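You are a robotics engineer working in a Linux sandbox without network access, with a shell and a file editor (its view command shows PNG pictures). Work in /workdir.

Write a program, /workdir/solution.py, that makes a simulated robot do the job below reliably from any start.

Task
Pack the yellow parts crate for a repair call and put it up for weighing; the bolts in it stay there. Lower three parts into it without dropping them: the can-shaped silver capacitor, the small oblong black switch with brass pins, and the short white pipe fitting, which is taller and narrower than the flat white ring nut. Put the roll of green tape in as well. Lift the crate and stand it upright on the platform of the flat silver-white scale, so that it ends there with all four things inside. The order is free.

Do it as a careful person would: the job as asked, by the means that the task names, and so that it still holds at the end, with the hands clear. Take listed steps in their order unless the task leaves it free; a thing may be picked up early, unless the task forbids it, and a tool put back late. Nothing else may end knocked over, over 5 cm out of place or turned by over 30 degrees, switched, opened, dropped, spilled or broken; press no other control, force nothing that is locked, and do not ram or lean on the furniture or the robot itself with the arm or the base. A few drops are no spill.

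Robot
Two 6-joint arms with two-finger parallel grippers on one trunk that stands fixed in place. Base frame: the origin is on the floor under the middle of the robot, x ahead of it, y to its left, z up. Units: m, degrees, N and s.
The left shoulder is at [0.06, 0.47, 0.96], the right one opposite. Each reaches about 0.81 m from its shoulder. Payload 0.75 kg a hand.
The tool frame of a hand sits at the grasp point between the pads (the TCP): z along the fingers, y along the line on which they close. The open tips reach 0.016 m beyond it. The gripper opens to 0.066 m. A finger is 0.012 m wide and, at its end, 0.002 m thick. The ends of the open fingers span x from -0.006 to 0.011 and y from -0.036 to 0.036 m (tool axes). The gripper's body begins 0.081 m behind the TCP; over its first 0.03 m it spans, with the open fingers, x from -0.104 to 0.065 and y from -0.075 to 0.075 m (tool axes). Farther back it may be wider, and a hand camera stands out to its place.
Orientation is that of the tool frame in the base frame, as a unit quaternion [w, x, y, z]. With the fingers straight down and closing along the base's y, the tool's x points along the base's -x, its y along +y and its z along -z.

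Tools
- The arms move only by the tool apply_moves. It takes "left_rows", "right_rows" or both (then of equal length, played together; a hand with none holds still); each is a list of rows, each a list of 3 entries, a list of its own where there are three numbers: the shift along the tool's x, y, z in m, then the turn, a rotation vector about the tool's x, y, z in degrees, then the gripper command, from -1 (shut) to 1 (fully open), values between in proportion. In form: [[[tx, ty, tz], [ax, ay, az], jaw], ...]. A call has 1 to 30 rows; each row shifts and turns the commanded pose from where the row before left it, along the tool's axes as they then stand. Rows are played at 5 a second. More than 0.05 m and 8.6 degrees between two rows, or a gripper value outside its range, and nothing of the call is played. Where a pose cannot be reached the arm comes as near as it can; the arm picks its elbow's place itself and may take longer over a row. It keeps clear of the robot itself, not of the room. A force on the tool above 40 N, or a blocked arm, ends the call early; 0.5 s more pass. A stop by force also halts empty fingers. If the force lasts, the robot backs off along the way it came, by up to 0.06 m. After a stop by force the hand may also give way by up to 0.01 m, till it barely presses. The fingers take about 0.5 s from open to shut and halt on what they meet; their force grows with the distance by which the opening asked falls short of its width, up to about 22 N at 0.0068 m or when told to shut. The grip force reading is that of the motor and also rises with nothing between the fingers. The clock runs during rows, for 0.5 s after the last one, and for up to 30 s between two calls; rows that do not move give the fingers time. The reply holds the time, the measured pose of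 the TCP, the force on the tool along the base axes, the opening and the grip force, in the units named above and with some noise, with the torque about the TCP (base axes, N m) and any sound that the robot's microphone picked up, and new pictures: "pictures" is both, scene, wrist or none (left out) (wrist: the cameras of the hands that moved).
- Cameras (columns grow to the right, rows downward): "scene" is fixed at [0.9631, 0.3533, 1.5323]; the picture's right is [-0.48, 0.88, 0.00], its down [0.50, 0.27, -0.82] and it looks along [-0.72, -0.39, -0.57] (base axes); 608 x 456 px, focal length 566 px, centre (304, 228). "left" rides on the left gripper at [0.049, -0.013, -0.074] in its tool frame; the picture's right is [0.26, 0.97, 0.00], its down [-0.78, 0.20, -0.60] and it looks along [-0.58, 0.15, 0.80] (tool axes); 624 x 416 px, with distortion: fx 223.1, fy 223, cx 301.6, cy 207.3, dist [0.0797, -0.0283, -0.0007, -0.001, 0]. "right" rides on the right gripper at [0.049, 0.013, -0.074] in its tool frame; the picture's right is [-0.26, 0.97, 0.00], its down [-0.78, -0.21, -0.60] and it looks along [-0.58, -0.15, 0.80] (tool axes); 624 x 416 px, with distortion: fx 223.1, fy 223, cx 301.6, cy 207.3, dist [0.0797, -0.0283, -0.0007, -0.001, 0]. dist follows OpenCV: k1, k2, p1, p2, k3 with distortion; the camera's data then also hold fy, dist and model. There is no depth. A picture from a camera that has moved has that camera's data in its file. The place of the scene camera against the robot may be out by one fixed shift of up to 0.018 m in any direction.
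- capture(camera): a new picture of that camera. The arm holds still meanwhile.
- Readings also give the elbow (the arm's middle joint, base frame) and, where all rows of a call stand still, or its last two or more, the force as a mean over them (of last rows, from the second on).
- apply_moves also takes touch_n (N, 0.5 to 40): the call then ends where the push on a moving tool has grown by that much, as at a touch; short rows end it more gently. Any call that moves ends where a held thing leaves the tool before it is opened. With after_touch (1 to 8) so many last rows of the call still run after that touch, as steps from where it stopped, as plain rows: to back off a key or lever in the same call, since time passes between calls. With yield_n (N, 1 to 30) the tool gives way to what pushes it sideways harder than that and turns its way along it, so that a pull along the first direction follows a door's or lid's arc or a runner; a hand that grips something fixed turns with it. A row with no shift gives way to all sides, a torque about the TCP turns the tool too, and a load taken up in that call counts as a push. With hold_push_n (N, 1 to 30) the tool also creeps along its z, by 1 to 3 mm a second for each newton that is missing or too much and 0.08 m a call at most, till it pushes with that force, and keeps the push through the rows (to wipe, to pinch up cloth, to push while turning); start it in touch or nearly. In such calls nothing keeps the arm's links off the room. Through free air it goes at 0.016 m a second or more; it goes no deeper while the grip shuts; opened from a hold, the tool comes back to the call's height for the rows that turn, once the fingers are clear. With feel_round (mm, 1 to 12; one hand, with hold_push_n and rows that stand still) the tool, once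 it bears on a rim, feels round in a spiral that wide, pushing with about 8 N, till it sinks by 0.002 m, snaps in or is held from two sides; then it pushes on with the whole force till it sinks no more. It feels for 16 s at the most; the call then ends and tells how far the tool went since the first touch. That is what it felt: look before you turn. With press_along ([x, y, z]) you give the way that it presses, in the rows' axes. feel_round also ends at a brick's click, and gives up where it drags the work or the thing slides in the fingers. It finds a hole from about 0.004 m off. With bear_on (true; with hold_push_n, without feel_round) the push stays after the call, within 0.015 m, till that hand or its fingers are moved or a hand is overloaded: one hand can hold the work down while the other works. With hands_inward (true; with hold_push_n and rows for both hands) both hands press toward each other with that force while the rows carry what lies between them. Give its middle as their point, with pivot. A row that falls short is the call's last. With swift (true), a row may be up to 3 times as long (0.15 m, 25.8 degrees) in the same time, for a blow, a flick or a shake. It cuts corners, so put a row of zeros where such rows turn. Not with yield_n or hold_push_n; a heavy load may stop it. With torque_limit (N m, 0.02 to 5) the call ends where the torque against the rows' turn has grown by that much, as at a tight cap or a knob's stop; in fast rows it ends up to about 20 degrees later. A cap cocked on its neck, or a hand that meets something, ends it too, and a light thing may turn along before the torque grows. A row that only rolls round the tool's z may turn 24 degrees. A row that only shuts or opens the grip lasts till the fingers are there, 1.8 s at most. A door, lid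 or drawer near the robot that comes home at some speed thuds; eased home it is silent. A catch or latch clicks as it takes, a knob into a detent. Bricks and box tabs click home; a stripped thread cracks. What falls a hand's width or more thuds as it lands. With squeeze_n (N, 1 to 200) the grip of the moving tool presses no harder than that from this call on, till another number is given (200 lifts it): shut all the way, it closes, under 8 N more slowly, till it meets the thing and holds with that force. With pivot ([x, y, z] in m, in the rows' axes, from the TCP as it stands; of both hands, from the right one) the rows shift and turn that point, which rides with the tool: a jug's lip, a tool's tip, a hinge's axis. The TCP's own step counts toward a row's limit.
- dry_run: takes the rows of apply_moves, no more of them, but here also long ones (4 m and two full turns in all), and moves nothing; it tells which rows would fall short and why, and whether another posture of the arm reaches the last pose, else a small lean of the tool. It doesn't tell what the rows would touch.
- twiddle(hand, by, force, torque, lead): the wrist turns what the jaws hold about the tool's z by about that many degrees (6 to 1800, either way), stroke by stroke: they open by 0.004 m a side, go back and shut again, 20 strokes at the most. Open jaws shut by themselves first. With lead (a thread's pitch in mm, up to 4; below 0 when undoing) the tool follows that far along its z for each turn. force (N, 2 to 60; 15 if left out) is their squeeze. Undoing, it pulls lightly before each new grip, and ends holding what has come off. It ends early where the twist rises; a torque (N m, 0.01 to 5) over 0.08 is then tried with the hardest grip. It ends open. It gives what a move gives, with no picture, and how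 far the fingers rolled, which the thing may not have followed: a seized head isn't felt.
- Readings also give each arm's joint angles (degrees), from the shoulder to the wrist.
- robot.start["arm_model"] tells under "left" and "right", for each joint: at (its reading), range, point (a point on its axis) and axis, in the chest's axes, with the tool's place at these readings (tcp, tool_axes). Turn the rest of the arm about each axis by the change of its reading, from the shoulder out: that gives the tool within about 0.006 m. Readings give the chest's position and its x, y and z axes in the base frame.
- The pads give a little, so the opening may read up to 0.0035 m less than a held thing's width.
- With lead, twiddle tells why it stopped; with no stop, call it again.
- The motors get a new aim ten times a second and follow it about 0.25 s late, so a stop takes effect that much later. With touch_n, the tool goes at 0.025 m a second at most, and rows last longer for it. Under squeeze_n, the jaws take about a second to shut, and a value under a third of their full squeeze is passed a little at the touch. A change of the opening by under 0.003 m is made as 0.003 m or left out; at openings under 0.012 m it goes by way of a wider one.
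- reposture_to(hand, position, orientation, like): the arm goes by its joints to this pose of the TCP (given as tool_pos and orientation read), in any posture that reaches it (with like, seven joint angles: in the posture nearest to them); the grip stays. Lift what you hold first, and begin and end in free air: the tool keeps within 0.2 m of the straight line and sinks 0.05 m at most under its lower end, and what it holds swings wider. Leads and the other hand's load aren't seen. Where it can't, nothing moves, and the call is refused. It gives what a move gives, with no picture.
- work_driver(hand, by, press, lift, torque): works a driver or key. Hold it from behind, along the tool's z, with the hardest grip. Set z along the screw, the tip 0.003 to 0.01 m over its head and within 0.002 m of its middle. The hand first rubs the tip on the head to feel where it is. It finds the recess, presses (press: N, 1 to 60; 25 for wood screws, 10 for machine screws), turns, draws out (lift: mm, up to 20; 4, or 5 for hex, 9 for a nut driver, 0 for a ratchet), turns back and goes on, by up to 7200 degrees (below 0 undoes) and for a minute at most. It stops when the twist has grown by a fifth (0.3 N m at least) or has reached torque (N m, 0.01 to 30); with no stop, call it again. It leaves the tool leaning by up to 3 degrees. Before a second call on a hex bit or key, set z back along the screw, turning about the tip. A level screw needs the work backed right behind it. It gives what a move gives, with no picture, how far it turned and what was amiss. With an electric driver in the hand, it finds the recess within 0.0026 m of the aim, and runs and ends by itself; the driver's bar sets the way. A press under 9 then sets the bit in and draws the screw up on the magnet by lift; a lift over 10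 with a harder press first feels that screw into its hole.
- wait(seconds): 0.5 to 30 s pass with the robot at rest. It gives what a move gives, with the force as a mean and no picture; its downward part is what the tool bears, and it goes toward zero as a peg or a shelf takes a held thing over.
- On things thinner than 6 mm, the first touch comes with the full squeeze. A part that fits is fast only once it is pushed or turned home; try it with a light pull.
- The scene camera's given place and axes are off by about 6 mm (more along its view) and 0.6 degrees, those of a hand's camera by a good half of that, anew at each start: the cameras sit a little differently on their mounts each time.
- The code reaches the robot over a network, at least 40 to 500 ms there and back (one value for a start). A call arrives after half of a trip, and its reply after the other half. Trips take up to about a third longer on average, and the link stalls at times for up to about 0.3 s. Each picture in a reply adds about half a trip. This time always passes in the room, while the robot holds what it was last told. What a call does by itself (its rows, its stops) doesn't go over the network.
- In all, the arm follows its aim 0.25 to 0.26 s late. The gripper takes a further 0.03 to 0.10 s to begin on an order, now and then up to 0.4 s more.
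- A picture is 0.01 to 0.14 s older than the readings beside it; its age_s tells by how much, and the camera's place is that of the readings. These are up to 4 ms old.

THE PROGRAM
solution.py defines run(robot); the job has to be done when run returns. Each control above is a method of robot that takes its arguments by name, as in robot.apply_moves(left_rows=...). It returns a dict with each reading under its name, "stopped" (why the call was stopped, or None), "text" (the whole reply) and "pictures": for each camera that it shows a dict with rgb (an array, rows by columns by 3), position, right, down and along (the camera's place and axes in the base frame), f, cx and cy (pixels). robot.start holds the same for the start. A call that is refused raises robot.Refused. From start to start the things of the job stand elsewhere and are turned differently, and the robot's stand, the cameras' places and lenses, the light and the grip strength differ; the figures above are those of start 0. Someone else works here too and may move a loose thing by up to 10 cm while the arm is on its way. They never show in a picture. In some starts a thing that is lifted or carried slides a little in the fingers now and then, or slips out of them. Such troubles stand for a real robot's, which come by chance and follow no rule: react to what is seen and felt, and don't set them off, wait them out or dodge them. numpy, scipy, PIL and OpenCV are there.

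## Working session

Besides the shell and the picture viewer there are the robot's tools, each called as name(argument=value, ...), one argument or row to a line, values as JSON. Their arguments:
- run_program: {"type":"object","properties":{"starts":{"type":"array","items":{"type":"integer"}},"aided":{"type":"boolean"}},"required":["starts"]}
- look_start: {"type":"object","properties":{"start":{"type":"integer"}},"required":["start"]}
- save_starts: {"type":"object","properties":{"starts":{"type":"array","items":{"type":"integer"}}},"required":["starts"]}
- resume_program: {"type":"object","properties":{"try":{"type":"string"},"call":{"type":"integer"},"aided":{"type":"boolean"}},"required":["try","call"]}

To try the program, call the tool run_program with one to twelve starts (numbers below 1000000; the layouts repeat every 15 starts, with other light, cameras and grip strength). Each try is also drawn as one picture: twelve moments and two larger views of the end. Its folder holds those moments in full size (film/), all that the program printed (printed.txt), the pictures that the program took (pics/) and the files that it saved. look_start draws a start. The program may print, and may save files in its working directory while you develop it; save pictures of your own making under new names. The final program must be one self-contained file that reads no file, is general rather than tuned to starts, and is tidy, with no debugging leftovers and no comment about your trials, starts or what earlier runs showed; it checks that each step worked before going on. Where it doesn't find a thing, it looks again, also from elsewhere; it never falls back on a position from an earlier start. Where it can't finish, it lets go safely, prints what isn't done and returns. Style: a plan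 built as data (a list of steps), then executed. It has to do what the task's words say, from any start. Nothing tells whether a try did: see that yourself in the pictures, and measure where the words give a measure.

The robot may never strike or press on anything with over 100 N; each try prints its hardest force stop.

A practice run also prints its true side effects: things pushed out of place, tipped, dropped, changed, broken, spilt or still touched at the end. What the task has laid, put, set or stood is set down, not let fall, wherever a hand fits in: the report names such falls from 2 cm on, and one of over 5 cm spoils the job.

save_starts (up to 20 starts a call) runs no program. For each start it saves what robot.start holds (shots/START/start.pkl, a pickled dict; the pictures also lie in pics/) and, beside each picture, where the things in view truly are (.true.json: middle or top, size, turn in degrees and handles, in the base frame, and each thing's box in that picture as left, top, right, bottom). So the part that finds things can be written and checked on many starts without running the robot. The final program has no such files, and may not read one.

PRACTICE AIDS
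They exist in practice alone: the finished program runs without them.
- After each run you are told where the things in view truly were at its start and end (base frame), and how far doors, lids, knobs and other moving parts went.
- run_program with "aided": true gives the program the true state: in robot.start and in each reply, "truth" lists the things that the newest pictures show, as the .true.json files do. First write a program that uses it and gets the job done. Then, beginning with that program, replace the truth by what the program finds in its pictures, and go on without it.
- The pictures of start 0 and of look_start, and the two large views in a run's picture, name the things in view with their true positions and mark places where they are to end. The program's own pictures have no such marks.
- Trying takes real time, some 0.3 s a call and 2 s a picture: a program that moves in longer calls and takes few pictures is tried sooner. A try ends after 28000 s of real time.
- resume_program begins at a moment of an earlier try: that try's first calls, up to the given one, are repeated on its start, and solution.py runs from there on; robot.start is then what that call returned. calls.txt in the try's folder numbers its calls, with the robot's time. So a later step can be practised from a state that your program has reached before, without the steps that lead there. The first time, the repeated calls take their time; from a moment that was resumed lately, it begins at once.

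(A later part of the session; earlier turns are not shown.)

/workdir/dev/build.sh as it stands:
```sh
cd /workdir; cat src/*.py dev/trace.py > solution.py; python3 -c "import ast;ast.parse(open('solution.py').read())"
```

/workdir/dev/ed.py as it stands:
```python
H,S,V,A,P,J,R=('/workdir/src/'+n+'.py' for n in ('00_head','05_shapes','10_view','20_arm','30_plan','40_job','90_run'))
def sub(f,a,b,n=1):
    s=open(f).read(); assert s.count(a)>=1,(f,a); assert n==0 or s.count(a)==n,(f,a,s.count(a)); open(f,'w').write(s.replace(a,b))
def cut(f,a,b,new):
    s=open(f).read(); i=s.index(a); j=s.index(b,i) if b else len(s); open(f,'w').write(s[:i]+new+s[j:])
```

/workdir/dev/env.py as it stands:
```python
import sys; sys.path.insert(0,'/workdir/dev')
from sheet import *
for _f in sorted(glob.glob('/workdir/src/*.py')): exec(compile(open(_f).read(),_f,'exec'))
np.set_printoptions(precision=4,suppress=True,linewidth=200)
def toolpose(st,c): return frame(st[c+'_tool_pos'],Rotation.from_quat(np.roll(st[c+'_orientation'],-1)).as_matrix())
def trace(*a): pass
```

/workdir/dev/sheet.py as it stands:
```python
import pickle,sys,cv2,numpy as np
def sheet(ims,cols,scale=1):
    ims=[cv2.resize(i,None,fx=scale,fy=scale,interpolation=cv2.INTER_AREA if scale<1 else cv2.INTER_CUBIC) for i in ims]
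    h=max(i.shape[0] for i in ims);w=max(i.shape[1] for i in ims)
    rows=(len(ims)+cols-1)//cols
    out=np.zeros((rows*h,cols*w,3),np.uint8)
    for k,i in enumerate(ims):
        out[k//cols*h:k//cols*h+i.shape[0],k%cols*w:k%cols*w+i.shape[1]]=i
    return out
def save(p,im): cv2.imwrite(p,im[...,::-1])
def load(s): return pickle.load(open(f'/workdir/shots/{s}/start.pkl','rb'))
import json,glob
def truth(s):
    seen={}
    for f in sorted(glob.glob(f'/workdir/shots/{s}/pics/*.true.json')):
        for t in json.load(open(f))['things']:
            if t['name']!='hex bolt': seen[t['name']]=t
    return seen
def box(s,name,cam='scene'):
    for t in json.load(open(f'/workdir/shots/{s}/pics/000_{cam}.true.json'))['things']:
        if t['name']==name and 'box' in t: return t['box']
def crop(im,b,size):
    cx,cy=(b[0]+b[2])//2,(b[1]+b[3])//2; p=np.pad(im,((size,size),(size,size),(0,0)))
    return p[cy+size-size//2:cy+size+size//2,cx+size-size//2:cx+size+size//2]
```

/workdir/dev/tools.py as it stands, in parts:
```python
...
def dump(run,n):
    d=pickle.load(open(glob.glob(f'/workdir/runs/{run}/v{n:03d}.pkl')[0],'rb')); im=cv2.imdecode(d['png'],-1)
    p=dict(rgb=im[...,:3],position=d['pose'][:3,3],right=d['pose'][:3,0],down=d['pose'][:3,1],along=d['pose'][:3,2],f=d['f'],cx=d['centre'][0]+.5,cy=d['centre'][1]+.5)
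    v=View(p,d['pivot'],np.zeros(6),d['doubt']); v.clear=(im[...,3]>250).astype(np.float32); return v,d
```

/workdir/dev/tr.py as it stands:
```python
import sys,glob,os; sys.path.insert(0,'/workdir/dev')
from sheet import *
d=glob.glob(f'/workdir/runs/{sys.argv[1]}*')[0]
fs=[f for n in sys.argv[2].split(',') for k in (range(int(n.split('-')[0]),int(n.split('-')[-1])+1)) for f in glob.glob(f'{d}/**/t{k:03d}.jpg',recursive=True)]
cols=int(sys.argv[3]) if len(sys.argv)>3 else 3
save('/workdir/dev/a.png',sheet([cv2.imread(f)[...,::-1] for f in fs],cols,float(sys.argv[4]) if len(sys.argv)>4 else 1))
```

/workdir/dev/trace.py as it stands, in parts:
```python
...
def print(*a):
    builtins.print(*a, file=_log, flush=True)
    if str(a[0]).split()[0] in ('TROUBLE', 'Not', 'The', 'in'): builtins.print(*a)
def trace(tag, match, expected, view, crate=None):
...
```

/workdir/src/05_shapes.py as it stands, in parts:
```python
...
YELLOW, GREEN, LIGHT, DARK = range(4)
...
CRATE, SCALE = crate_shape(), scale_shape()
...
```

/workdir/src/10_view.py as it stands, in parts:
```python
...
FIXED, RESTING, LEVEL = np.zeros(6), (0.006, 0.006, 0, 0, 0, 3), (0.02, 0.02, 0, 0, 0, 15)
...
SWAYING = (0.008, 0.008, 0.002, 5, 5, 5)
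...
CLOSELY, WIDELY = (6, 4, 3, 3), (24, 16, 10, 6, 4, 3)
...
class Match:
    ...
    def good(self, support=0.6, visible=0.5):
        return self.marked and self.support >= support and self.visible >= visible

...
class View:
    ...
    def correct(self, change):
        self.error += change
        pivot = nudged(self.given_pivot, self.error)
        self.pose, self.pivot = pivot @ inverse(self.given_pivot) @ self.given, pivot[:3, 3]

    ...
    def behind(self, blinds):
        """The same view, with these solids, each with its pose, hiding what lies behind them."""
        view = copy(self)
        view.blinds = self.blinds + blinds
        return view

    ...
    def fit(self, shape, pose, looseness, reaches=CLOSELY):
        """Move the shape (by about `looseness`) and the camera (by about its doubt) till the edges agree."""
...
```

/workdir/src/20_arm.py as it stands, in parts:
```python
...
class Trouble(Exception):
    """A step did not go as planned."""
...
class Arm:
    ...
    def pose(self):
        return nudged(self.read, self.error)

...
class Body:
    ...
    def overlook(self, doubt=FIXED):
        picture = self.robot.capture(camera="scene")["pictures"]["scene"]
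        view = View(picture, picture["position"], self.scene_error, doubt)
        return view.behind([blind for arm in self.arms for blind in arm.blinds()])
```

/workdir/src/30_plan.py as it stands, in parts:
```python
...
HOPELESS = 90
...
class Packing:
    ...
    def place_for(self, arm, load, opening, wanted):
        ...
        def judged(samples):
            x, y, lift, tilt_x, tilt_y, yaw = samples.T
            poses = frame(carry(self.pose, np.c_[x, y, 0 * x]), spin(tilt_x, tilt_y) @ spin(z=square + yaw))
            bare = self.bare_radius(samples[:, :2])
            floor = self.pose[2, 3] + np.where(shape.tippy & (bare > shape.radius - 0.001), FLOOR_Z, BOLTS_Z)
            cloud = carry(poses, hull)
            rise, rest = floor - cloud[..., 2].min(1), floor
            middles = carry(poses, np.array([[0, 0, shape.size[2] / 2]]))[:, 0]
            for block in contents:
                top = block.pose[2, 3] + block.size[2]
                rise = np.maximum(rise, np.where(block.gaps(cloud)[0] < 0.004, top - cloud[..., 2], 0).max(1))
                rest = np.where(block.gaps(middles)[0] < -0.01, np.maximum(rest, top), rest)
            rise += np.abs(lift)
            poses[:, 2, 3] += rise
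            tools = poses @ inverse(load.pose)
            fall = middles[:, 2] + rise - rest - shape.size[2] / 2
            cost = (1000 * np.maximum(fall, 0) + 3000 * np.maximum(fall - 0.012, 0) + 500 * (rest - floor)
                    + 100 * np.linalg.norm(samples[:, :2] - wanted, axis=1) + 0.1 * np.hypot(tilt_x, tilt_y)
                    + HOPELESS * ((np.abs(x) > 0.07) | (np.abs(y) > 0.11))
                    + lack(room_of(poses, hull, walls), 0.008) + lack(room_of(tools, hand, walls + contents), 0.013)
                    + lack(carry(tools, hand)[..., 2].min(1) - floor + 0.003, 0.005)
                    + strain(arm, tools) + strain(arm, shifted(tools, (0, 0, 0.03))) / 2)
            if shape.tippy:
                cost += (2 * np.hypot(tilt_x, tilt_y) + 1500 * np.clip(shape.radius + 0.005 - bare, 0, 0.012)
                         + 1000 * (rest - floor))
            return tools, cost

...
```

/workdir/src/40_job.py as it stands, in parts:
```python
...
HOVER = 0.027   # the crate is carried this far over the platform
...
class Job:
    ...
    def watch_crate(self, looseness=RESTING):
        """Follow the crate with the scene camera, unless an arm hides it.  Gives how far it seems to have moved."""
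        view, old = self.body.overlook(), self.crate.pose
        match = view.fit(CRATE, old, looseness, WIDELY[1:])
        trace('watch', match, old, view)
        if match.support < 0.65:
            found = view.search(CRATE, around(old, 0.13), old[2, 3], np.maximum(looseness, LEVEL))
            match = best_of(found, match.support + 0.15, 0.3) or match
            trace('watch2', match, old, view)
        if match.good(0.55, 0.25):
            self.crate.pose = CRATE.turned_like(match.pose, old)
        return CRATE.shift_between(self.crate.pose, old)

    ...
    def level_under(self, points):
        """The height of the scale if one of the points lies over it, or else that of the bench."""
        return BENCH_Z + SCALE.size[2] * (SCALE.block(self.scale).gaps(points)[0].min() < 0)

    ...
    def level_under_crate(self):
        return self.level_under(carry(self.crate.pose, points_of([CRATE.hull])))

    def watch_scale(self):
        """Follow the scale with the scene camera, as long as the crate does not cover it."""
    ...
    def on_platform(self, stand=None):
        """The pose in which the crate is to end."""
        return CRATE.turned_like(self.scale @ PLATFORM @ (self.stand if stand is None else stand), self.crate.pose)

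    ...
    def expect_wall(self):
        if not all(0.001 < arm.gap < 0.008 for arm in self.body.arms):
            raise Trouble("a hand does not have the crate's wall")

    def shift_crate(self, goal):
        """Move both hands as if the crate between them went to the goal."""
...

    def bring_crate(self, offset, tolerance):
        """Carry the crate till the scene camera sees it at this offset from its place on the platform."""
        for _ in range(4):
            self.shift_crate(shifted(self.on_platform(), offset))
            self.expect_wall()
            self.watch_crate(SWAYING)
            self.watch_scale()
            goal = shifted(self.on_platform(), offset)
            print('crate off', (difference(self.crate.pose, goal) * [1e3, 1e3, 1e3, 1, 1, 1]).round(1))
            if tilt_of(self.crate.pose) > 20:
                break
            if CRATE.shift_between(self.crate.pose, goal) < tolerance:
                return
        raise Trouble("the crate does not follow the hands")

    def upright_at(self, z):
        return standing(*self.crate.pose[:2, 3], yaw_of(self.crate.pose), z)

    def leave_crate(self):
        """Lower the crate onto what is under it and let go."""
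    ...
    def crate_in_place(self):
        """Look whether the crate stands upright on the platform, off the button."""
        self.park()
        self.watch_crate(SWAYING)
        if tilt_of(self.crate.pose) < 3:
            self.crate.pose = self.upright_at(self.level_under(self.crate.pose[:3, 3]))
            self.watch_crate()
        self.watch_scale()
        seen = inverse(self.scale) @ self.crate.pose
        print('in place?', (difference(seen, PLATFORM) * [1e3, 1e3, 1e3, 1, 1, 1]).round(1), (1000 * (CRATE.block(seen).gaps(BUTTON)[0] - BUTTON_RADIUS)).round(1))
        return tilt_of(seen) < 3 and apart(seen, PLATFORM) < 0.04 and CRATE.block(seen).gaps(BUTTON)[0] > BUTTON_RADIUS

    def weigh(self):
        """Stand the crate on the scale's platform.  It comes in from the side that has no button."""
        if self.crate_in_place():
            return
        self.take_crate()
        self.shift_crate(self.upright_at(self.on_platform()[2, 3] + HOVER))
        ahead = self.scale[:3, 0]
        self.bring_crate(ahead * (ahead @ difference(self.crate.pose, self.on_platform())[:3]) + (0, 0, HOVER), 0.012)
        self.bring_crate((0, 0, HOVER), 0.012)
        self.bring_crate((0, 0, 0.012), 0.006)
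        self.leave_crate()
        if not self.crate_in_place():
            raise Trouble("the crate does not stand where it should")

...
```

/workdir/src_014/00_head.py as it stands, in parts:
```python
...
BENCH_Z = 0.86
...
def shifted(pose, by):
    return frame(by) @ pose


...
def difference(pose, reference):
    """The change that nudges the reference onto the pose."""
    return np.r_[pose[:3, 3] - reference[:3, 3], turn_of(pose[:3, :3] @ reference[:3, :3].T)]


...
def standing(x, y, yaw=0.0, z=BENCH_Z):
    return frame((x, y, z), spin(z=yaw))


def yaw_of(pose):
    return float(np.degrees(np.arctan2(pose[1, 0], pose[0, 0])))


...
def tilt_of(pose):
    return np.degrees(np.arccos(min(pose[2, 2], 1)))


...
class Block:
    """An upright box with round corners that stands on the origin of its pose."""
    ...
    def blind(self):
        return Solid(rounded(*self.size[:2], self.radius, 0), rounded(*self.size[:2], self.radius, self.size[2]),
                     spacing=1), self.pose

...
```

View /workdir/dev/a.png

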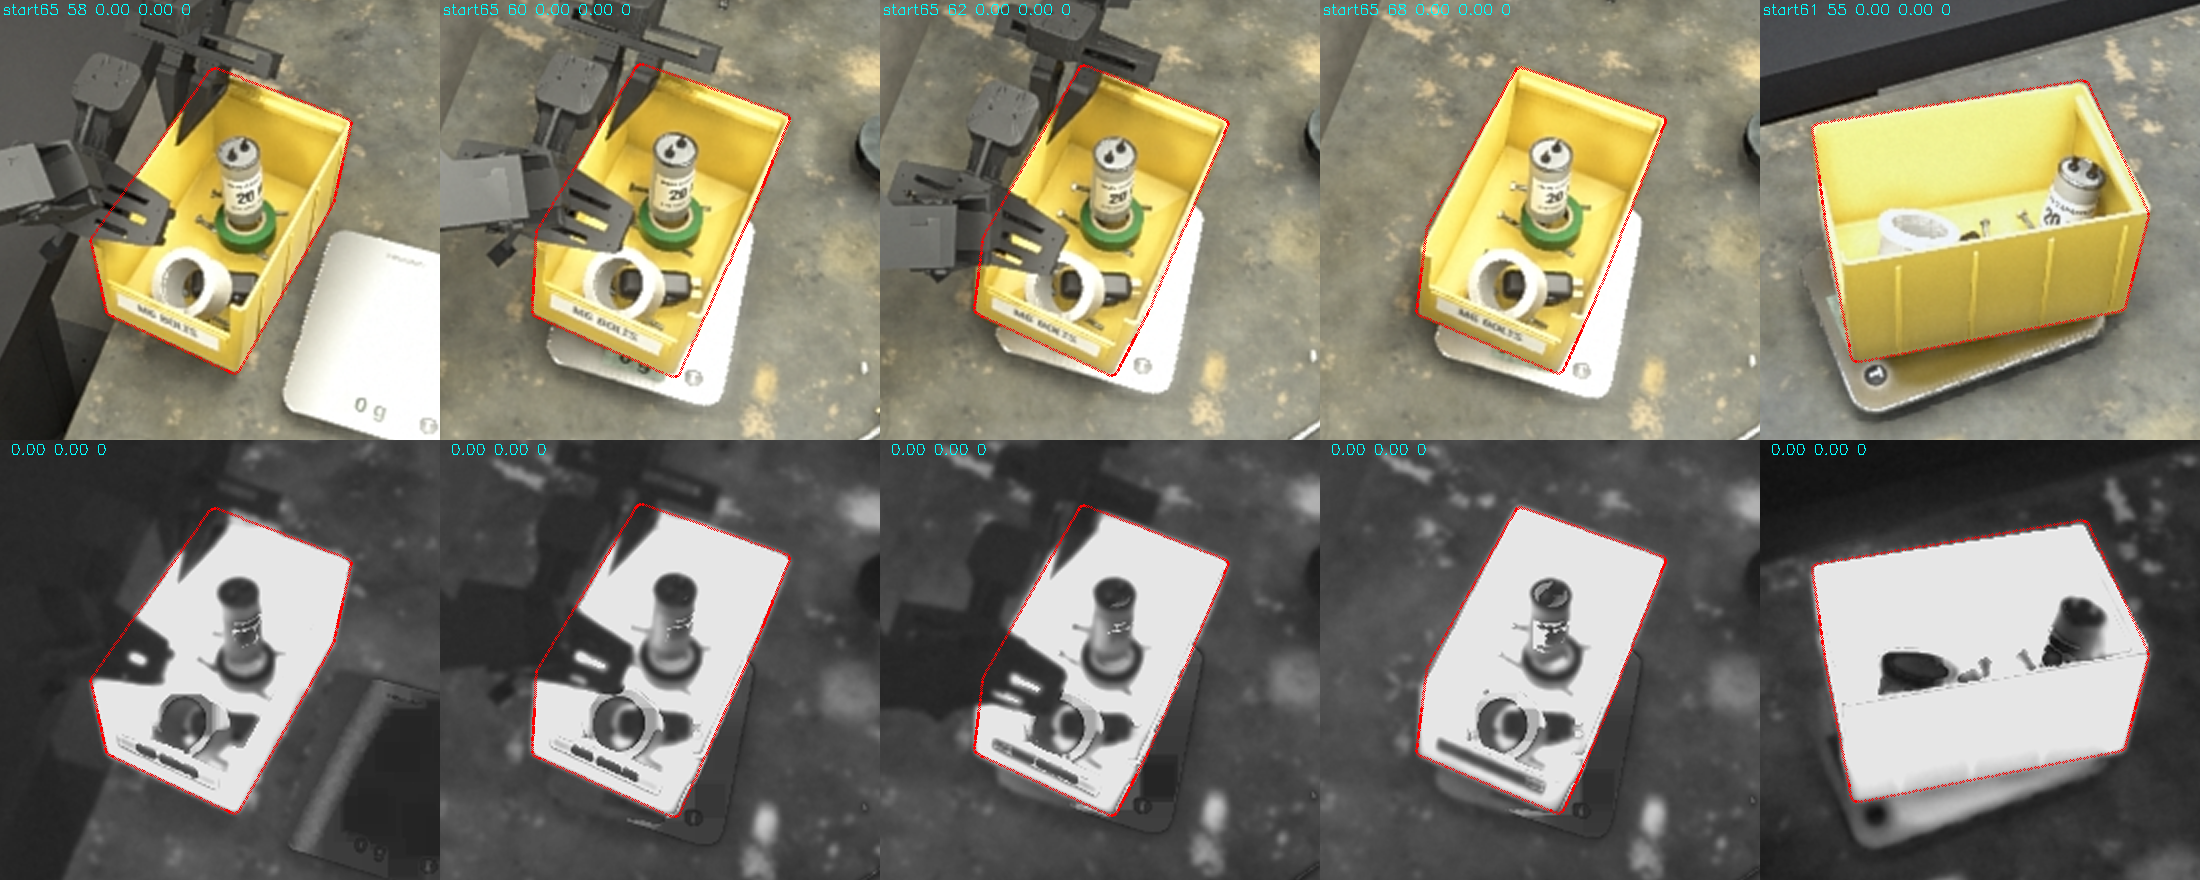

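```bash
cd /workdir/dev && export OPENBLAS_NUM_THREADS=1 && cat > t35.py <<'EOF'
from tools import *
K=np.array([1e3,1e3,1e3,1,1,1])
def variant(rgb,mode):
    red, green, blue = np.moveaxis(np.maximum(cv2.GaussianBlur(rgb,(0,0),.6), 0), -1, 0)
    glare=np.clip((np.minimum(red,green)-225)/25,0,1); y0=(np.minimum(red, 1.15 * green) - blue) / 50
    if mode==0: return y0
    y=np.minimum(y0*(1+3*glare),2)
    if mode==2: y=np.maximum(y,y0)
    if mode==3: y=np.minimum(y0*(1+3*glare),3)
    y=y.astype(np.float32)
    return y+glare*(cv2.morphologyEx(y,cv2.MORPH_CLOSE,np.ones((15,15),np.uint8))-y)
R=[]
for r in sorted(glob.glob('/workdir/runs/01[345]_*')):
    r=r.split('/')[-1]; ls=[l.split() for l in open(f'/workdir/runs/{r}/log.txt')]
    ns=[int(w[0]) for w in ls if len(w)>2 and w[0].isdigit() and w[1]=='watch']
    tie=[int(w[0]) for w in ls if len(w)>2 and w[0].isdigit() and w[1]=='tie'][-1]
    n=68 if r=='015_start65' else ns[-1]
    out=r[4:]; row=[]
    for mode in range(4):
        t,dt=dump(r,tie); t.tones[...,YELLOW]=variant(t.rgb,mode); m=t.fit(CRATE,dt['expected'],FIXED,WIDELY); t.correct(m.correction)
        v,d=dump(r,n); v.pose,v.pivot=t.pose,t.pivot; v.tones[...,YELLOW]=variant(v.rgb,mode)
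        e=d['found']; f=v.fit(CRATE,standing(*e[:2,3],yaw_of(e),.878),RESTING,WIDELY[1:]); m=f
        for _ in range(3): m=v.fit(CRATE,m.pose,SWAYING,WIDELY[1:])
        x=difference(m.pose,f.pose)*K
        out+=f' | {f.support:.2f} {m.support:.2f} z{x[2]:3.0f} t{x[3]:3.0f}{x[4]:3.0f}'; row.append([f.support,m.support,x[2],tilt_of(m.pose)])
    print(out); R.append(row)
print(np.array(R).mean(0), np.array(R).max(0))
EOF
python3 t35.py
```

```text
start17 | 0.97 0.97 z -0 t  1  2 | 0.99 0.99 z  1 t  1  2 | 0.99 0.98 z -0 t  0  2 | 0.99 0.99 z -0 t  1  3
start23 | 0.86 0.87 z  2 t -0 -0 | 0.93 0.95 z  3 t  0  1 | 0.83 0.94 z  4 t  0  1 | 0.91 0.94 z  3 t -0  1
start4 | 0.95 0.96 z -1 t  1  1 | 0.94 0.98 z  1 t  1  0 | 0.97 1.00 z  1 t  1  0 | 0.98 1.00 z  1 t  1  1
start6 | 0.91 0.97 z -3 t -0  1 | 0.97 0.97 z -3 t  0  1 | 0.97 0.98 z -2 t -0  1 | 0.98 0.97 z -1 t  0  1
start10 | 0.99 0.99 z -5 t -0 -1 | 0.99 0.99 z -4 t -0 -1 | 0.99 0.99 z -5 t -0 -1 | 0.99 0.99 z -5 t -0 -1
start11 | 0.94 0.95 z -3 t  0  0 | 0.95 0.95 z -3 t  0 -0 | 0.95 0.94 z -2 t  0  0 | 0.95 0.95 z -2 t  0  0
start13 | 0.96 0.97 z -2 t -0  1 | 0.98 0.97 z -2 t -0  1 | 0.97 0.97 z -1 t -0  1 | 0.97 0.97 z -0 t -0  1
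start14 | 0.88 0.96 z -2 t  1  1 | 0.94 0.97 z  1 t  1 -0 | 0.92 0.96 z  2 t  1 -0 | 0.87 0.94 z  3 t  1 -1
start20 | 0.88 0.93 z -3 t  1  3 | 0.98 0.99 z -1 t  0  2 | 0.89 0.89 z -1 t  0  2 | 0.97 0.99 z -2 t  0  2
start22 | 0.77 0.92 z -6 t  0  2 | 0.92 0.99 z -5 t  0  2 | 0.97 0.99 z -4 t  0  1 | 0.99 1.00 z -3 t  0  1
start24 | 0.95 0.96 z -1 t -1 -0 | 0.83 0.87 z -1 t -1  0 | 0.89 0.96 z -2 t -0  0 | 0.90 0.96 z -2 t -0  1
start27 | 0.91 0.94 z  0 t  2  1 | 0.87 0.91 z -0 t  2  1 | 0.90 0.92 z  0 t  2  1 | 0.86 0.92 z  1 t  2  1
start60 | 0.94 0.94 z -3 t -1  0 | 0.93 0.93 z -2 t -1 -0 | 0.93 0.94 z -2 t -1  0 | 0.93 0.94 z -1 t -1  0
start61 | 0.87 0.83 z -1 t  5  7 | 0.93 0.93 z -1 t  0  1 | 0.95 0.94 z -1 t  0  0 | 0.94 0.96 z -1 t  0  0
start62 | 0.94 0.94 z -1 t  0  1 | 0.96 0.96 z  0 t  0  0 | 0.96 0.95 z  1 t -0  1 | 0.95 0.95 z  2 t -0  0
start63 | 0.96 0.91 z  1 t  2  2 | 0.97 0.96 z  3 t  1  0 | 0.98 0.96 z  4 t  1  1 | 0.98 0.98 z  3 t  0  0
start65 | 0.84 0.91 z -5 t  0 -0 | 0.86 0.90 z -0 t -3  1 | 0.92 0.89 z  2 t -3  1 | 0.92 0.90 z  1 t -2  1
start67 | 0.92 0.88 z -3 t  2  1 | 0.89 0.89 z  0 t  1  1 | 0.89 0.89 z -0 t  1  1 | 0.89 0.88 z  1 t  1  1
start68 | 0.78 0.83 z  1 t  1 -1 | 0.70 0.89 z -0 t  1  2 | 0.66 0.89 z  0 t  0  2 | 0.82 0.87 z -1 t -1  0
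start72 | 0.92 0.96 z -2 t -1  1 | 0.92 0.97 z -3 t -0  1 | 0.89 0.96 z -1 t -1  1 | 0.92 0.94 z -1 t -0  1
[[ 0.9075  0.9301 -1.9102  1.7084]
 [ 0.9219  0.9476 -0.8953  1.1988]
 [ 0.9216  0.9469 -0.4732  1.1857]
 [ 0.9346  0.9519 -0.2273  1.1631]] [[0.9925 0.9925 1.5878 8.744 ]
 [0.9908 0.9944 3.041  3.194 ]
 [0.9869 0.9981 4.3093 3.1529]
 [0.9945 0.9981 3.1663 2.8096]]
```

```bash
cd /workdir/dev && export OPENBLAS_NUM_THREADS=1 && cat > t36.py <<'EOF'
from tools import *
K=np.array([1e3,1e3,1e3,1,1,1])
def variant(rgb,cap):
    red, green, blue = np.moveaxis(np.maximum(cv2.GaussianBlur(rgb,(0,0),.6), 0), -1, 0)
    glare=np.clip((np.minimum(red,green)-225)/25,0,1); y0=(np.minimum(red, 1.15 * green) - blue) / 50
    y=np.minimum(y0*(1+3*glare),cap).astype(np.float32)
    return y+glare*(cv2.morphologyEx(y,cv2.MORPH_CLOSE,np.ones((15,15),np.uint8))-y)
R=[];F=[]
for r in sorted(glob.glob('/workdir/runs/015_*')):
    r=r.split('/')[-1]; ls=[l.split() for l in open(f'/workdir/runs/{r}/log.txt')]
    ns=[int(w[0]) for w in ls if len(w)>2 and w[0].isdigit() and w[1]=='watch']
    tie=[int(w[0]) for w in ls if len(w)>2 and w[0].isdigit() and w[1]=='tie'][-1]
    hov=[n for n in ns if (e:=dump(r,n)[1]['expected'])[0,3]>.46 and e[2,3]>.895][:1]
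    fin=[68 if r=='015_start65' else ns[-1]]
    for n in hov+fin:
        out=f'{r[4:]} {n}'; row=[]
        for cap,mask in ((2,0),(3,0),(2,1),(3,1)):
            t,dt=dump(r,tie); t.tones[...,YELLOW]=variant(t.rgb,cap); m=t.fit(CRATE,dt['expected'],FIXED,WIDELY); t.correct(m.correction)
            v,d=dump(r,n); v.pose,v.pivot=t.pose,t.pivot; v.tones[...,YELLOW]=variant(v.rgb,cap)
            e=d['expected'] if n in hov else standing(*d['found'][:2,3],yaw_of(d['found']),.878)
            if mask: v=v.behind([Block(shifted(e,(0,0,-.01)),(.08,.123,.025)).blind()])
            m=v.fit(CRATE,e,SWAYING,WIDELY[1:]); x=difference(m.pose,e)*K
            out+=f' | {m.support:.2f}/{m.visible:.2f} '+''.join(f'{a:3.0f}' for a in x)
        print(out)
EOF
python3 t36.py
```

```text
start60 51 | 0.84/1.00  -1 -5 -1 -0 -0  0 | 0.85/1.00  -0 -5 -1 -1 -0  0 | 0.76/0.52  -0 -5 -2 -1  0  0 | 0.76/0.52  -0 -5 -1 -1  0  0
start60 55 | 0.93/0.96  -1 -1 -2 -1 -0  0 | 0.94/0.96  -0 -1 -1 -1  0  0 | 0.93/0.52  -0 -1 -1 -1  0  0 | 0.93/0.53   1 -0 -0 -1  0  0
start61 51 | 0.88/1.00   1  2 -0  1  1 -0 | 0.87/1.00   2  2 -0  1  0 -0 | 0.77/0.54   3  0  0  1  0 -0 | 0.74/0.54   4  1  0  1 -0 -0
start61 69 | 0.94/1.00  -1  0 -1  0  1  0 | 0.96/1.00  -0  1 -1  0  0 -0 | 0.99/0.55   2 -2  2  0  1  0 | 1.00/0.55   2 -1  1  0  0  0
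start62 58 | 0.85/1.00   1  1 -0 -0 -0  0 | 0.85/1.00   2  1  0 -1 -0  0 | 0.78/0.52   1  1 -0 -0 -0  0 | 0.78/0.52   1  1  0 -1  0  0
start62 62 | 0.96/1.00  -0  0  0  0  0 -0 | 0.95/1.00   0  0  1 -0  0 -0 | 0.97/0.52  -0  0  0  0  0  0 | 0.97/0.52  -0  0  1 -0  1  0
start63 53 | 0.82/1.00  -1 -2  0  0 -0  0 | 0.85/1.00   0 -1 -0 -0 -0  0 | 0.77/0.55   0 -3  0 -0 -1  1 | 0.79/0.55   2 -2  0 -1 -1  1
start63 57 | 0.97/1.00   0 -0  1  1 -0 -0 | 0.98/1.00   1 -0  2  0  0  0 | 0.96/0.56   2 -2  3  0 -0 -0 | 0.98/0.56   3 -1  2 -0 -0  0
start65 60 | 0.83/1.00   2 -5 -0 -5 -1  0 | 0.81/1.00   3 -4 -0 -4 -1  0 | 0.81/0.79  -2 -3 -0  1  1  2 | 0.81/0.79  -0 -2 -0  1  1  1
start65 68 | 0.90/1.00   0 10  0 -3  1  0 | 0.90/1.00   1 10  1 -2  1 -0 | 0.99/0.79   1 10  1  0  0 -0 | 0.97/0.80   2  9  2  0  0 -0
start67 50 | 0.81/1.00  -1 -0 -0 -0  0  0 | 0.75/1.00   0  1 -1 -0 -0  0 | 0.74/0.55  -0  0 -0 -0 -0  0 | 0.72/0.55   1  1 -0  0 -0  0
start67 54 | 0.89/1.00  -1  1  0  1  1 -0 | 0.88/1.00   1  1  0  1  1 -0 | 0.95/0.56   1 -1  1  0  0  0 | 0.95/0.56   1  0  1  1  0 -0
start68 55 | 0.65/1.00  -1  3 -2  0  1  0 | 0.66/1.00  -0  3 -1 -0  1  0 | 0.75/0.52  -2  5 -1 -1  2  0 | 0.80/0.52  -1  4 -1 -0  1  0
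start68 60 | 0.69/1.00  -0  1  1  0  0 -0 | 0.88/1.00   2 -1 -0 -1  0 -0 | 0.95/0.52  -1  1 -0 -1  1 -1 | 0.89/0.55   2 -0  0 -1  0 -0
start72 52 | 0.66/1.00  -3 10 -2  1  0  0 | 0.67/1.00  -2 10 -2  1  0  0 | 0.82/0.69  -2 10 -2  1  0  0 | 0.82/0.69  -1 10 -2  0 -0  0
start72 56 | 0.96/1.00  -0 -1 -1 -0  1 -0 | 0.94/1.00   0 -0 -0 -0  1 -0 | 0.97/0.52  -1 -0 -1 -1  1 -0 | 0.94/0.52   0 -0 -1 -1  1 -0
```

```bash
cd /workdir/dev && cat > e4.py <<'EOF'
from ed import *
sub(J,'''        view, old = self.body.overlook(), self.crate.pose
''','''        view, old = self.body.overlook(), self.crate.pose
        if self.scale is not None and self.level_under_crate() > BENCH_Z:   # the scale mirrors the crate's foot
            view = view.behind([Block(shifted(old, (0, 0, -0.01)), (0.08, 0.123, 0.025)).blind()])
''')
sub(J,'if match.good(0.55, 0.25):\n            self.crate.pose','if match.good(0.55, 0.2):\n            self.crate.pose')
cut(J,'    def bring_crate','    def upright_at','''    def bring_crate(self, offset, tolerance):
        """Carry the crate till the scene camera sees it at this offset from its place on the platform."""
        for slack in (1, 1.5, 2, 2.5):
            self.shift_crate(shifted(self.on_platform(), offset))
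            self.expect_wall()
            self.watch_crate(SWAYING)
            self.watch_scale()
            off = difference(self.crate.pose, shifted(self.on_platform(), offset))
            print('crate off', (off * [1e3, 1e3, 1e3, 1, 1, 1]).round(1))
            if tilt_of(self.crate.pose) > 20:
                break
            if np.all(np.abs(off) < slack * np.array(tolerance)):
                return
        raise Trouble("the crate does not follow the hands")

''')
cut(J,'        self.watch_crate(SWAYING)\n        if tilt_of(self.crate.pose) < 3','        self.watch_scale()\n        seen','''        self.crate.pose = self.upright_at(self.level_under(self.crate.pose[:3, 3]))
        self.watch_crate()
        upright = self.crate.pose
        self.watch_crate(SWAYING)
        if tilt_of(self.crate.pose) < 4:
            self.crate.pose = upright
''')
sub(J,'return tilt_of(seen) < 3 and','return tilt_of(seen) < 4 and')
cut(J,'        ahead = self.scale[:3, 0]','        self.leave_crate()\n        if not self.crate_in_place','''        ahead = self.scale[:3, 0]
        before = ahead * (ahead @ difference(self.crate.pose, self.on_platform())[:3])
        self.bring_crate(before + (0, 0, HOVER), (0.012, 0.012, 0.006, 2.5, 2.5, 4))
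        self.bring_crate((0, 0, HOVER), (0.003, 0.004, 0.008, 4, 4, 1.5))
''')
EOF
python3 e4.py && sh build.sh; cd ..; f(){ sed 's/  */ /g; s/array//g; s/np.float64//g; s/ c .0. 0. 0. 0. 0. 0.. e.*//' | cut -c1-170; }; awk '/STEP put the tape/{f=1} /STEP put the cap/{f=0} f' runs/015_start62/log.txt | f; echo; awk '/STEP put the tape/{f=1} /STEP stand/{f=0} f' runs/015_start65/log.txt | f
```

```text
STEP put the tape into the crate
 20 tape 1.00/1.00/1 [ 0.369 -0.245 0.86 ] 0 d [-7 -5 0 0 0 1] c [ 0. -0. -1.8 0.4 0.5 -0. ] e [0.8 0. 1.5 2.2 2.4 2. ]
 21 fitting none
grasp tape right 3.4
 22 aim 0.98/0.82/1 [ 0.371 -0.242 0.86 ] 0 d [ 2 3 0 0 0 -1] c [-0. 0. 0.1 -0.1 -0.4 0. ] e [ 0.7 0. -0.2 2.5 2.9 2. ]
gap tape 0.0 [ 0.6 -1.8 -1.1]
TROUBLE put the tape into the crate: the fingers missed the tape
 23 watch 0.97/1.00/1 [ 0.356 -0.056 0.86 ] -12 d [0 0 0 0 0 0]
 24 tape none
 25 tape 0.91/0.91/1 [ 0.415 -0.27 0.86 ] 2 d [ 44 -28 0 0 0 1] c [ 0. 0. 1.3 0.2 0.5 -0. ] e [ 0.5 0. -0.1 2.5 2.5 2. ]
 26 fitting none
grasp tape right 4.0
 27 aim 0.97/0.87/1 [ 0.417 -0.269 0.86 ] -2 d [ 2 1 0 0 0 -4] c [-0. -0. 0.6 -0.1 -0.9 0. ] e [0.4 0. 1. 2.7 3.1 2. ]
gap tape 0.0137 [ 0.9 0.7 -1.1]
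put 3.2 [ 25. -69. 13.]
 28 watch 0.97/0.89/1 [ 0.356 -0.056 0.86 ] -12 d [0 0 0 0 0 0]
 29 held 0.97/0.54/1 [ 0.369 -0.124 1.026] -50 d [ 2 0 -1 0 1 -1]
 30 crate 1.00/0.25/1 [ 0.356 -0.056 0.86 ] -12 d [0 0 0 0 0 0] c [ 0.3 -1. -1.4 -0.1 0.2 -0.6] e [0.3 0. 1.3 2.6 2.2 2. ]
down [1.3 0.4 0.4]
 31 crate 0.91/0.25/1 [ 0.356 -0.056 0.86 ] -12 d [0 0 0 0 0 0] c [ 0.8 1.4 1.7 -0. -0.4 -0.2] e [ 0.5 -0.8 -0.1 2.5 2.4 1.4]
 32 inside 1.00/1.00/1 [ 0.367 -0.128 0.869] 0 d [-2 0 -4 -3 -2 51] c [-0.2 0.1 1. 0.1 0.1 0. ] e [1.3 0.6 1.6 2.5 2. 1.2]
noted tape 0 3 [ 0.026 -0.068 0.009]

STEP put the tape into the crate
 20 tape 1.00/1.00/1 [ 0.309 -0.394 0.86 ] 1 d [-2 5 0 0 0 2] c [ 0.1 -0.1 0. 0.2 0.5 -0. ] e [-0.3 1.7 -0.7 -1.1 -1.3 -0.1]
 21 fitting none
grasp tape right 7.8
 22 aim 0.97/0.87/1 [ 0.313 -0.411 0.86 ] -2 d [ 4 -18 0 0 0 -3] c [ 0. 0. 0.4 -0. 0.6 0. ] e [-0.1 1.3 -0.6 -0.9 -0.8 -0.1]
 23 aim 0.00/0.85/0 [ 0.313 -0.411 0.86 ] 1 d [0 0 0 0 0 0]
TROUBLE put the tape into the crate: the tape is not where it was
 24 watch 0.99/1.00/1 [ 0.368 -0.1 0.86 ] 0 d [0 0 0 0 0 0]
 25 tape none
 26 tape 0.95/1.00/1 [ 0.324 -0.469 0.86 ] -1 d [ 11 -57 0 0 0 -2] c [-0. -0. 1.4 0.2 0.2 0. ] e [-0.1 0.9 -0.1 -0.9 -0.2 -0. ]
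grasp tape right 7.8
 27 aim 0.97/0.83/1 [ 0.327 -0.47 0.86 ] 2 d [ 3 -2 0 0 0 3] c [ 0. -0. -1. -0.3 0.3 -0. ] e [-0.1 0.7 1. -0.7 0. -0. ]
gap tape 0.0132 [-0.4 -1.4 -0.8]
put 8.2 [12. 38. 13.]
 28 watch 0.99/0.79/1 [ 0.368 -0.1 0.86 ] 0 d [0 0 0 0 0 0]
 29 held 0.81/0.55/1 [ 0.384 -0.062 1.02 ] -1 d [ 2 -1 -1 1 -1 -1]
 30 crate 0.93/0.30/1 [ 0.368 -0.1 0.86 ] 0 d [0 0 0 0 0 0] c [-1.8 4. -2.7 -0.4 -1.9 -0.5] e [-0. 0.5 0.1 -1.1 0.3 -0.1]
down [ 1.5 -2.5 1.9]
 31 crate 0.99/0.32/1 [ 0.368 -0.1 0.86 ] 0 d [0 0 0 0 0 0] c [ 0.3 -0.9 -0.3 0.3 -0. -0.3] e [-1.5 3.6 -2.1 -1.5 -1.6 -0.6]
 32 inside 1.00/1.00/1 [ 0.377 -0.067 0.873] 0 d [-4 -4 0 -2 0 1] c [ 0. 0.1 -0. 0. 0. 0. ] e [-1.2 2.7 -2.4 -1.2 -1.6 -0.9]
noted tape 0 2 [0.01 0.033 0.013]
STEP put the capacitor into the crate
 33 capacitor 0.72/1.00/1 [0.399 0.082 0.86 ] 63 d [ 1 -1 0 0 0 -1] c [-0. -0.1 -1.3 0.8 -0.4 -0. ] e [ 0.8 -3.2 -6.4 2.6 -1.5 -0.2]
grasp capacitor left 44.6
 34 aim 0.78/1.00/1 [0.399 0.086 0.86 ] 63 d [0 3 0 0 0 0] c [ 0.1 0. 0.3 0. 0.6 -0. ] e [ 0.6 -2.6 -6.2 3.4 -1.9 -0.2]
gap capacitor 0.0381 [ 0.9 0.1 -1.2]
put 44.2 [ 3. 42. 32.]
 35 watch 0.99/0.93/1 [ 0.367 -0.1 0.86 ] 0 d [0 0 0 0 0 0]
 36 held 0.55/0.82/1 [ 0.371 -0.075 1.039] 63 d [ 2 -1 1 -1 -2 1]
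 37 crate 0.81/0.40/1 [ 0.367 -0.1 0.86 ] 0 d [0 0 0 0 0 0] c [-0.1 -2.1 1.8 -0.7 -0.1 0.8] e [ 0.5 -2.1 -4.7 3.4 -1.3 -0.2]
down [ 2.7 -2.6 1.5]
 38 crate 0.96/0.43/1 [ 0.367 -0.1 0.86 ] 0 d [0 0 0 0 0 0] c [ 1.8 0.6 -3.8 0.2 0. -0.4] e [ 0.4 -3.4 -2.4 2.7 -1.5 0.7]
 39 inside 0.61/1.00/1 [ 0.363 -0.063 0.889] 71 d [-9 -3 -5 -2 1 2] c [ 0.3 -0.5 -4.1 0.2 -0.1 0.1] e [ 2.2 -2.8 -6.1 2.9 -1.5 0.3]
noted capacitor 0 3 [-0.004 0.037 0.029]
STEP put the fitting into the crate
 40 fitting 0.99/1.00/1 [ 0.426 -0.292 0.86 ] 0 d [-1 2 0 0 0 5] c [ 0. 0. 0.4 -0. 0.2 -0. ] e [-0.9 2.1 -1.9 -1.2 -1.6 -0.9]
grasp fitting right 14.4
 41 aim 0.99/0.80/1 [ 0.426 -0.294 0.86 ] 1 d [ 0 -2 0 0 0 1] c [ 0. -0. 1.4 -0. 0.2 -0. ] e [-0.7 1.7 -1.2 -1.2 -1.4 -0.9]
gap fitting 0.0081 [-0.1 -0.9 -1.5]
put 14.5 [ -7. -63. 36.]
 42 watch 0.99/0.79/1 [ 0.368 -0.1 0.86 ] 0 d [0 0 0 0 0 0]
 43 held 0.75/0.47/1 [ 0.36 -0.161 1.022] 53 d [ 2 2 -3 2 -1 0]
 44 crate 0.77/0.43/1 [ 0.368 -0.1 0.86 ] 0 d [0 0 0 0 0 0] c [-1.3 0.4 -0.2 0.1 -0.4 0.7] e [-0.5 1.4 0.2 -1.2 -1.2 -0.9]
down [0.4 1. 0.8]
 45 crate 0.72/0.33/1 [ 0.368 -0.1 0.86 ] 0 d [0 0 0 0 0 0] c [-0.9 -0.7 -0.9 0.1 -0.8 -0.8] e [-1.5 1.4 -0.1 -1.1 -1.6 -0.2]
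 46 inside 0.57/0.92/1 [ 0.388 -0.015 0.868] 1 d [ 25 145 -30 5 -2 -52] c [-0.7 -0.5 1.3 0.1 0.2 0.1] e [-2.4 0.7 -0.9 -0.9 -2.4 -1. ]
 47 crate 0.97/0.43/1 [ 0.368 -0.1 0.86 ] 0 d [0 0 0 0 0 0] c [-3.7 -1.3 -3.3 0.1 -0.3 -0.8] e [ 1.7 -2.2 -4.9 2.9 -1.5 0.3]
 48 inside 0.58/1.00/1 [ 0.321 -0.105 0.867] 90 d [-41 55 -31 -2 5 36] c [ 0.1 0.1 0.3 0. -0. -0. ] e [-1.9 -3.6 -8.2 3. -1.7 -0.6]
noted fitting 2 2 [-0.046 -0.004 0.007]
```

```bash
cd /workdir; f(){ sed 's/  */ /g; s/array//g; s/np.float64//g; s/ c .0. 0. 0. 0. 0. 0.. e.*//' | cut -c1-170; }; awk '/STEP put the switch/{f=1} /STEP put the tape/{f=0} f' runs/015_start65/log.txt | f; for r in runs/01[345]_*; do echo $r $(grep -E "^(put|noted)" $r/log.txt | sed 's/  */ /g; s/noted //; s/\[ /[/' | awk '/^put/{printf "%s %s %s %s -> ", $2,$3,$4,$5; next} {printf "%s %s/%s | ", substr($1,1,3),$2,$3}'); done; python3 dev/tr.py 015_start65 19,32,39,46,48 3 0.8
```

```text
STEP put the switch into the crate
 12 switch 0.70/1.00/1 [0.533 0.17 0.86 ] 12 d [11 2 0 0 0 -1] c [-0.1 -0.1 1.2 0.4 0.1 0. ] e [ 0.6 0.6 -4.1 2.9 -1.9 0.4]
 13 capacitor none
grasp switch left 21.3
 14 aim 0.91/1.00/1 [0.528 0.171 0.86 ] 12 d [-5 1 0 0 0 0] c [ 0. -0. 1.4 -0.4 0.2 0. ] e [ 0.4 0.4 -2.3 3.3 -1.8 0.4]
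gap switch 0.027 [ 0.8 -0.4 2.6]
put 19.1 [ 18. -32. 24.]
 15 watch 0.99/0.78/1 [ 0.368 -0.1 0.86 ] 0 d [0 1 0 0 0 0]
 16 held 0.76/0.56/1 [ 0.378 -0.156 1.044] 1 d [-1 2 3 -1 0 1]
 17 crate 0.85/0.19/1 [ 0.368 -0.1 0.86 ] 0 d [0 0 0 0 0 0] c [-5.2 -3.9 -6.6 -0.5 -0.1 -1.8] e [ 0.3 0.3 -0.8 2.9 -1.6 0.4]
down [ 1.5 -3.9 2.4]
 18 crate 0.97/0.39/1 [ 0.368 -0.1 0.86 ] 0 d [0 0 0 0 0 0] c [ 4.9 -1.1 -2.1 0.1 0.2 1.2] e [-3.9 -2.9 -5.9 2.5 -1.8 -1.4]
 19 inside 0.65/1.00/1 [ 0.389 -0.147 0.87 ] 18 d [ 6 -16 -13 23 3 17] c [-0.1 0.1 0. 0. 0. -0. ] e [ 1. -4. -8. 2.6 -1.5 -0.2]
noted switch 1 9 [ 0.021 -0.047 0.01 ]
runs/013_start17 7.8 [19. 11. 17.] -> swi 0/3 | 4.8 [29. -73. 14.] -> tap 0/4 | 9.8 [-4. 71. 6.] -> cap 0/8 | 12.1 [10. -66. 28.] -> fit 0/28 |
runs/013_start23 7.1 [18. -5. 16.] -> swi 0/3 | 7.9 [26. -73. 16.] -> tap 0/5 | 6.4 [33. 38. 4.] -> cap 0/2 | 11.0 [6. -69. 27.] -> fit 0/28 |
runs/013_start4 0.9 [15. 15. 13.] -> swi 0/6 | 4.1 [21. -74. 13.] -> tap 0/7 | 19.0 [-9. 48. 15.] -> cap 0/1 | 11.6 [-1. -70. 30.] -> 11.7 [-0. -69. 30.] -> fit 0/30 |
runs/013_start6 0.6 [-18. -22. 13.] -> swi 0/8 | 7.2 [-25. 35. 19.] -> tap 0/6 | 4.1 [-6. -73. 4.] -> cap 0/7 | 14.5 [-11. 48. 32.] -> fit 0/22 |
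runs/014_start10 11.8 [-15. -28. 22.] -> swi 0/9 | 0.4 [-29. 37. 13.] -> tap 0/4 | 12.6 [-11. -82. 14.] -> cap 0/4 | 8.3 [29. 71. 19.] -> fit 0/1 |
runs/014_start11 0.6 [-17. -17. 13.] -> swi 0/3 | 8.9 [-29. 43. 20.] -> tap 0/4 | 5.2 [-2. -56. 4.] -> cap 0/12 | 15.2 [-12. 53. 33.] -> fit 0/24 |
runs/014_start13 0.7 [18. 17. 13.] -> swi 0/7 | 0.6 [30. -38. 13.] -> tap 0/4 | 15.5 [-36. -2. 5.] -> cap 0/8 | 13.5 [5. -48. 31.] -> fit 0/31 |
runs/014_start14 1.3 [-20. -24. 13.] -> swi 0/5 | 11.3 [-31. 43. 20.] -> tap 0/4 | 2.8 [-10. -67. 4.] -> cap 0/0 | 16.0 [-13. 49. 34.] -> fit 0/27 |
runs/014_start20 23.3 [15. -28. 26.] -> swi 0/15 | 14.2 [5. -72. 20.] -> tap 1/40 | 6.7 [0. 43. 4.] -> cap 1/18 | 28.6 [-28. -15. 58.] -> fit 0/32 |
runs/014_start22 10.6 [10. -13. 18.] -> swi 0/14 | 6.0 [22. -74. 14.] -> tap 0/6 | 21.8 [3. 65. 13.] -> cap 1/21 | 15.1 [4. -70. 36.] -> 15.1 [4. -69. 36.] -> fit 2/5 |
runs/014_start24 0.5 [-18. -19. 13.] -> swi 0/4 | 21.6 [-27. -3. 40.] -> tap 0/22 | 11.6 [-11. -86. 5.] -> cap 0/12 | 15.9 [-12. 49. 35.] -> fit 2/44 |
runs/014_start27 21.7 [12. 44. 26.] -> 23.0 [-7. 54. 25.] -> swi 0/7 | 1.4 [25. -52. 13.] -> tap 0/4 | 14.2 [44. 40. 4.] -> cap 0/13 | 11.4 [4. -60. 28.] -> fit 0/27 |
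runs/015_start60 0.8 [19. 17. 13.] -> swi 0/3 | 0.8 [31. -39. 14.] -> tap 1/34 | 9.3 [0. 86. 4.] -> cap 0/2 | 5.6 [-28. -71. 17.] -> fit 0/1 |
runs/015_start61 3.8 [19. 16. 14.] -> swi 0/13 | 2.8 [27. -67. 13.] -> tap 0/4 | 13.1 [2. 82. 5.] -> cap 0/3 | 12.1 [7. -68. 30.] -> fit 0/21 |
runs/015_start62 9.2 [19. 11. 16.] -> swi 0/6 | 3.2 [25. -69. 13.] -> tap 0/3 | 23.3 [-0. 75. 13.] -> cap 0/13 | 11.2 [5. -69. 28.] -> fit 0/21 |
runs/015_start63 11.4 [8. -17. 18.] -> swi 0/11 | 9.4 [12. -72. 17.] -> tap 0/12 | 14.0 [42. 40. 6.] -> cap 0/1 | 10.2 [-7. -70. 29.] -> fit 0/31 |
runs/015_start65 19.1 [18. -32. 24.] -> swi 1/9 | 8.2 [12. 38. 13.] -> tap 0/2 | 44.2 [3. 42. 32.] -> cap 0/3 | 14.5 [-7. -63. 36.] -> fit 2/2 |
runs/015_start67 8.5 [10. -3. 16.] -> swi 0/6 | 5.3 [20. -74. 13.] -> tap 0/4 | 11.0 [-3. 42. 5.] -> cap 0/2 | 10.2 [0. -70. 27.] -> fit 0/3 |
runs/015_start68 8.4 [19. -8. 17.] -> swi 0/5 | 8.8 [23. -73. 15.] -> tap 0/5 | 11.0 [-2. 42. 5.] -> cap 0/0 | 11.2 [4. -71. 28.] -> fit 0/20 |
runs/015_start72 6.7 [-4. -11. 15.] -> swi 0/11 | 7.5 [26. -75. 14.] -> tap 0/6 | 10.5 [42. 42. 4.] -> cap 0/1 | 11.0 [5. -71. 28.] -> fit 0/28 |
```

```bash
cd /workdir/dev && python3 - <<'EOF'
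from ed import *
sub(P,'''                    + 100 * np.linalg.norm(samples[:, :2] - wanted, axis=1) + 0.1 * np.hypot(tilt_x, tilt_y)
                    + HOPELESS * ((np.abs(x) > 0.07) | (np.abs(y) > 0.11))
''','''                    + 100 * np.linalg.norm(samples[:, :2] - wanted, axis=1)
                    + 400 * np.clip(np.abs(y - wanted[1]) - 0.04, 0, 0.05) + 0.1 * np.hypot(tilt_x, tilt_y)
                    + HOPELESS * ((np.abs(x) > 0.07) | (np.abs(y) > 0.11))
''')
sub('/workdir/dev/trace.py',"in ('TROUBLE', 'Not', 'The', 'in')","in ('TROUBLE', 'Not', 'The')")
EOF
sh build.sh
cat > /workdir/dev/sm.sh <<'EOF'
# summary of runs: sh dev/sm.sh 016
cd /workdir
for r in runs/$1_*; do echo ${r#runs/} $(grep -E "^(put|noted)" $r/log.txt | sed 's/  */ /g; s/noted //; s/\[ /[/' | awk '/^put/{printf "%s %s %s %s > ", $2,$3,$4,$5; next} {printf "%s %s/%s | ", substr($1,1,3),$2,$3}') carry $(grep -c "^crate off" $r/log.txt) $(grep "^in place" $r/log.txt | tail -1 | sed 's/in place?//; s/  */ /g'); done
EOF
cat > /workdir/dev/st.sh <<'EOF'
# one step's log: sh dev/st.sh 016_start80 'put the tape' [next step]
cd /workdir; awk -v a="STEP $2" 'index($0,"STEP")==1{f=index($0,a)==1} f' runs/$1/log.txt | sed 's/  */ /g; s/array//g; s/np.float64//g; s/ c .0. 0. 0. 0. 0. 0.. e.*//; s/ d .0 0 0 0 0 0.//; s/0\.\([0-9]\)/.\1/g; s/\[ /[/g' | cut -c1-${3:-150}
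EOF
```

```text
(no output)
```

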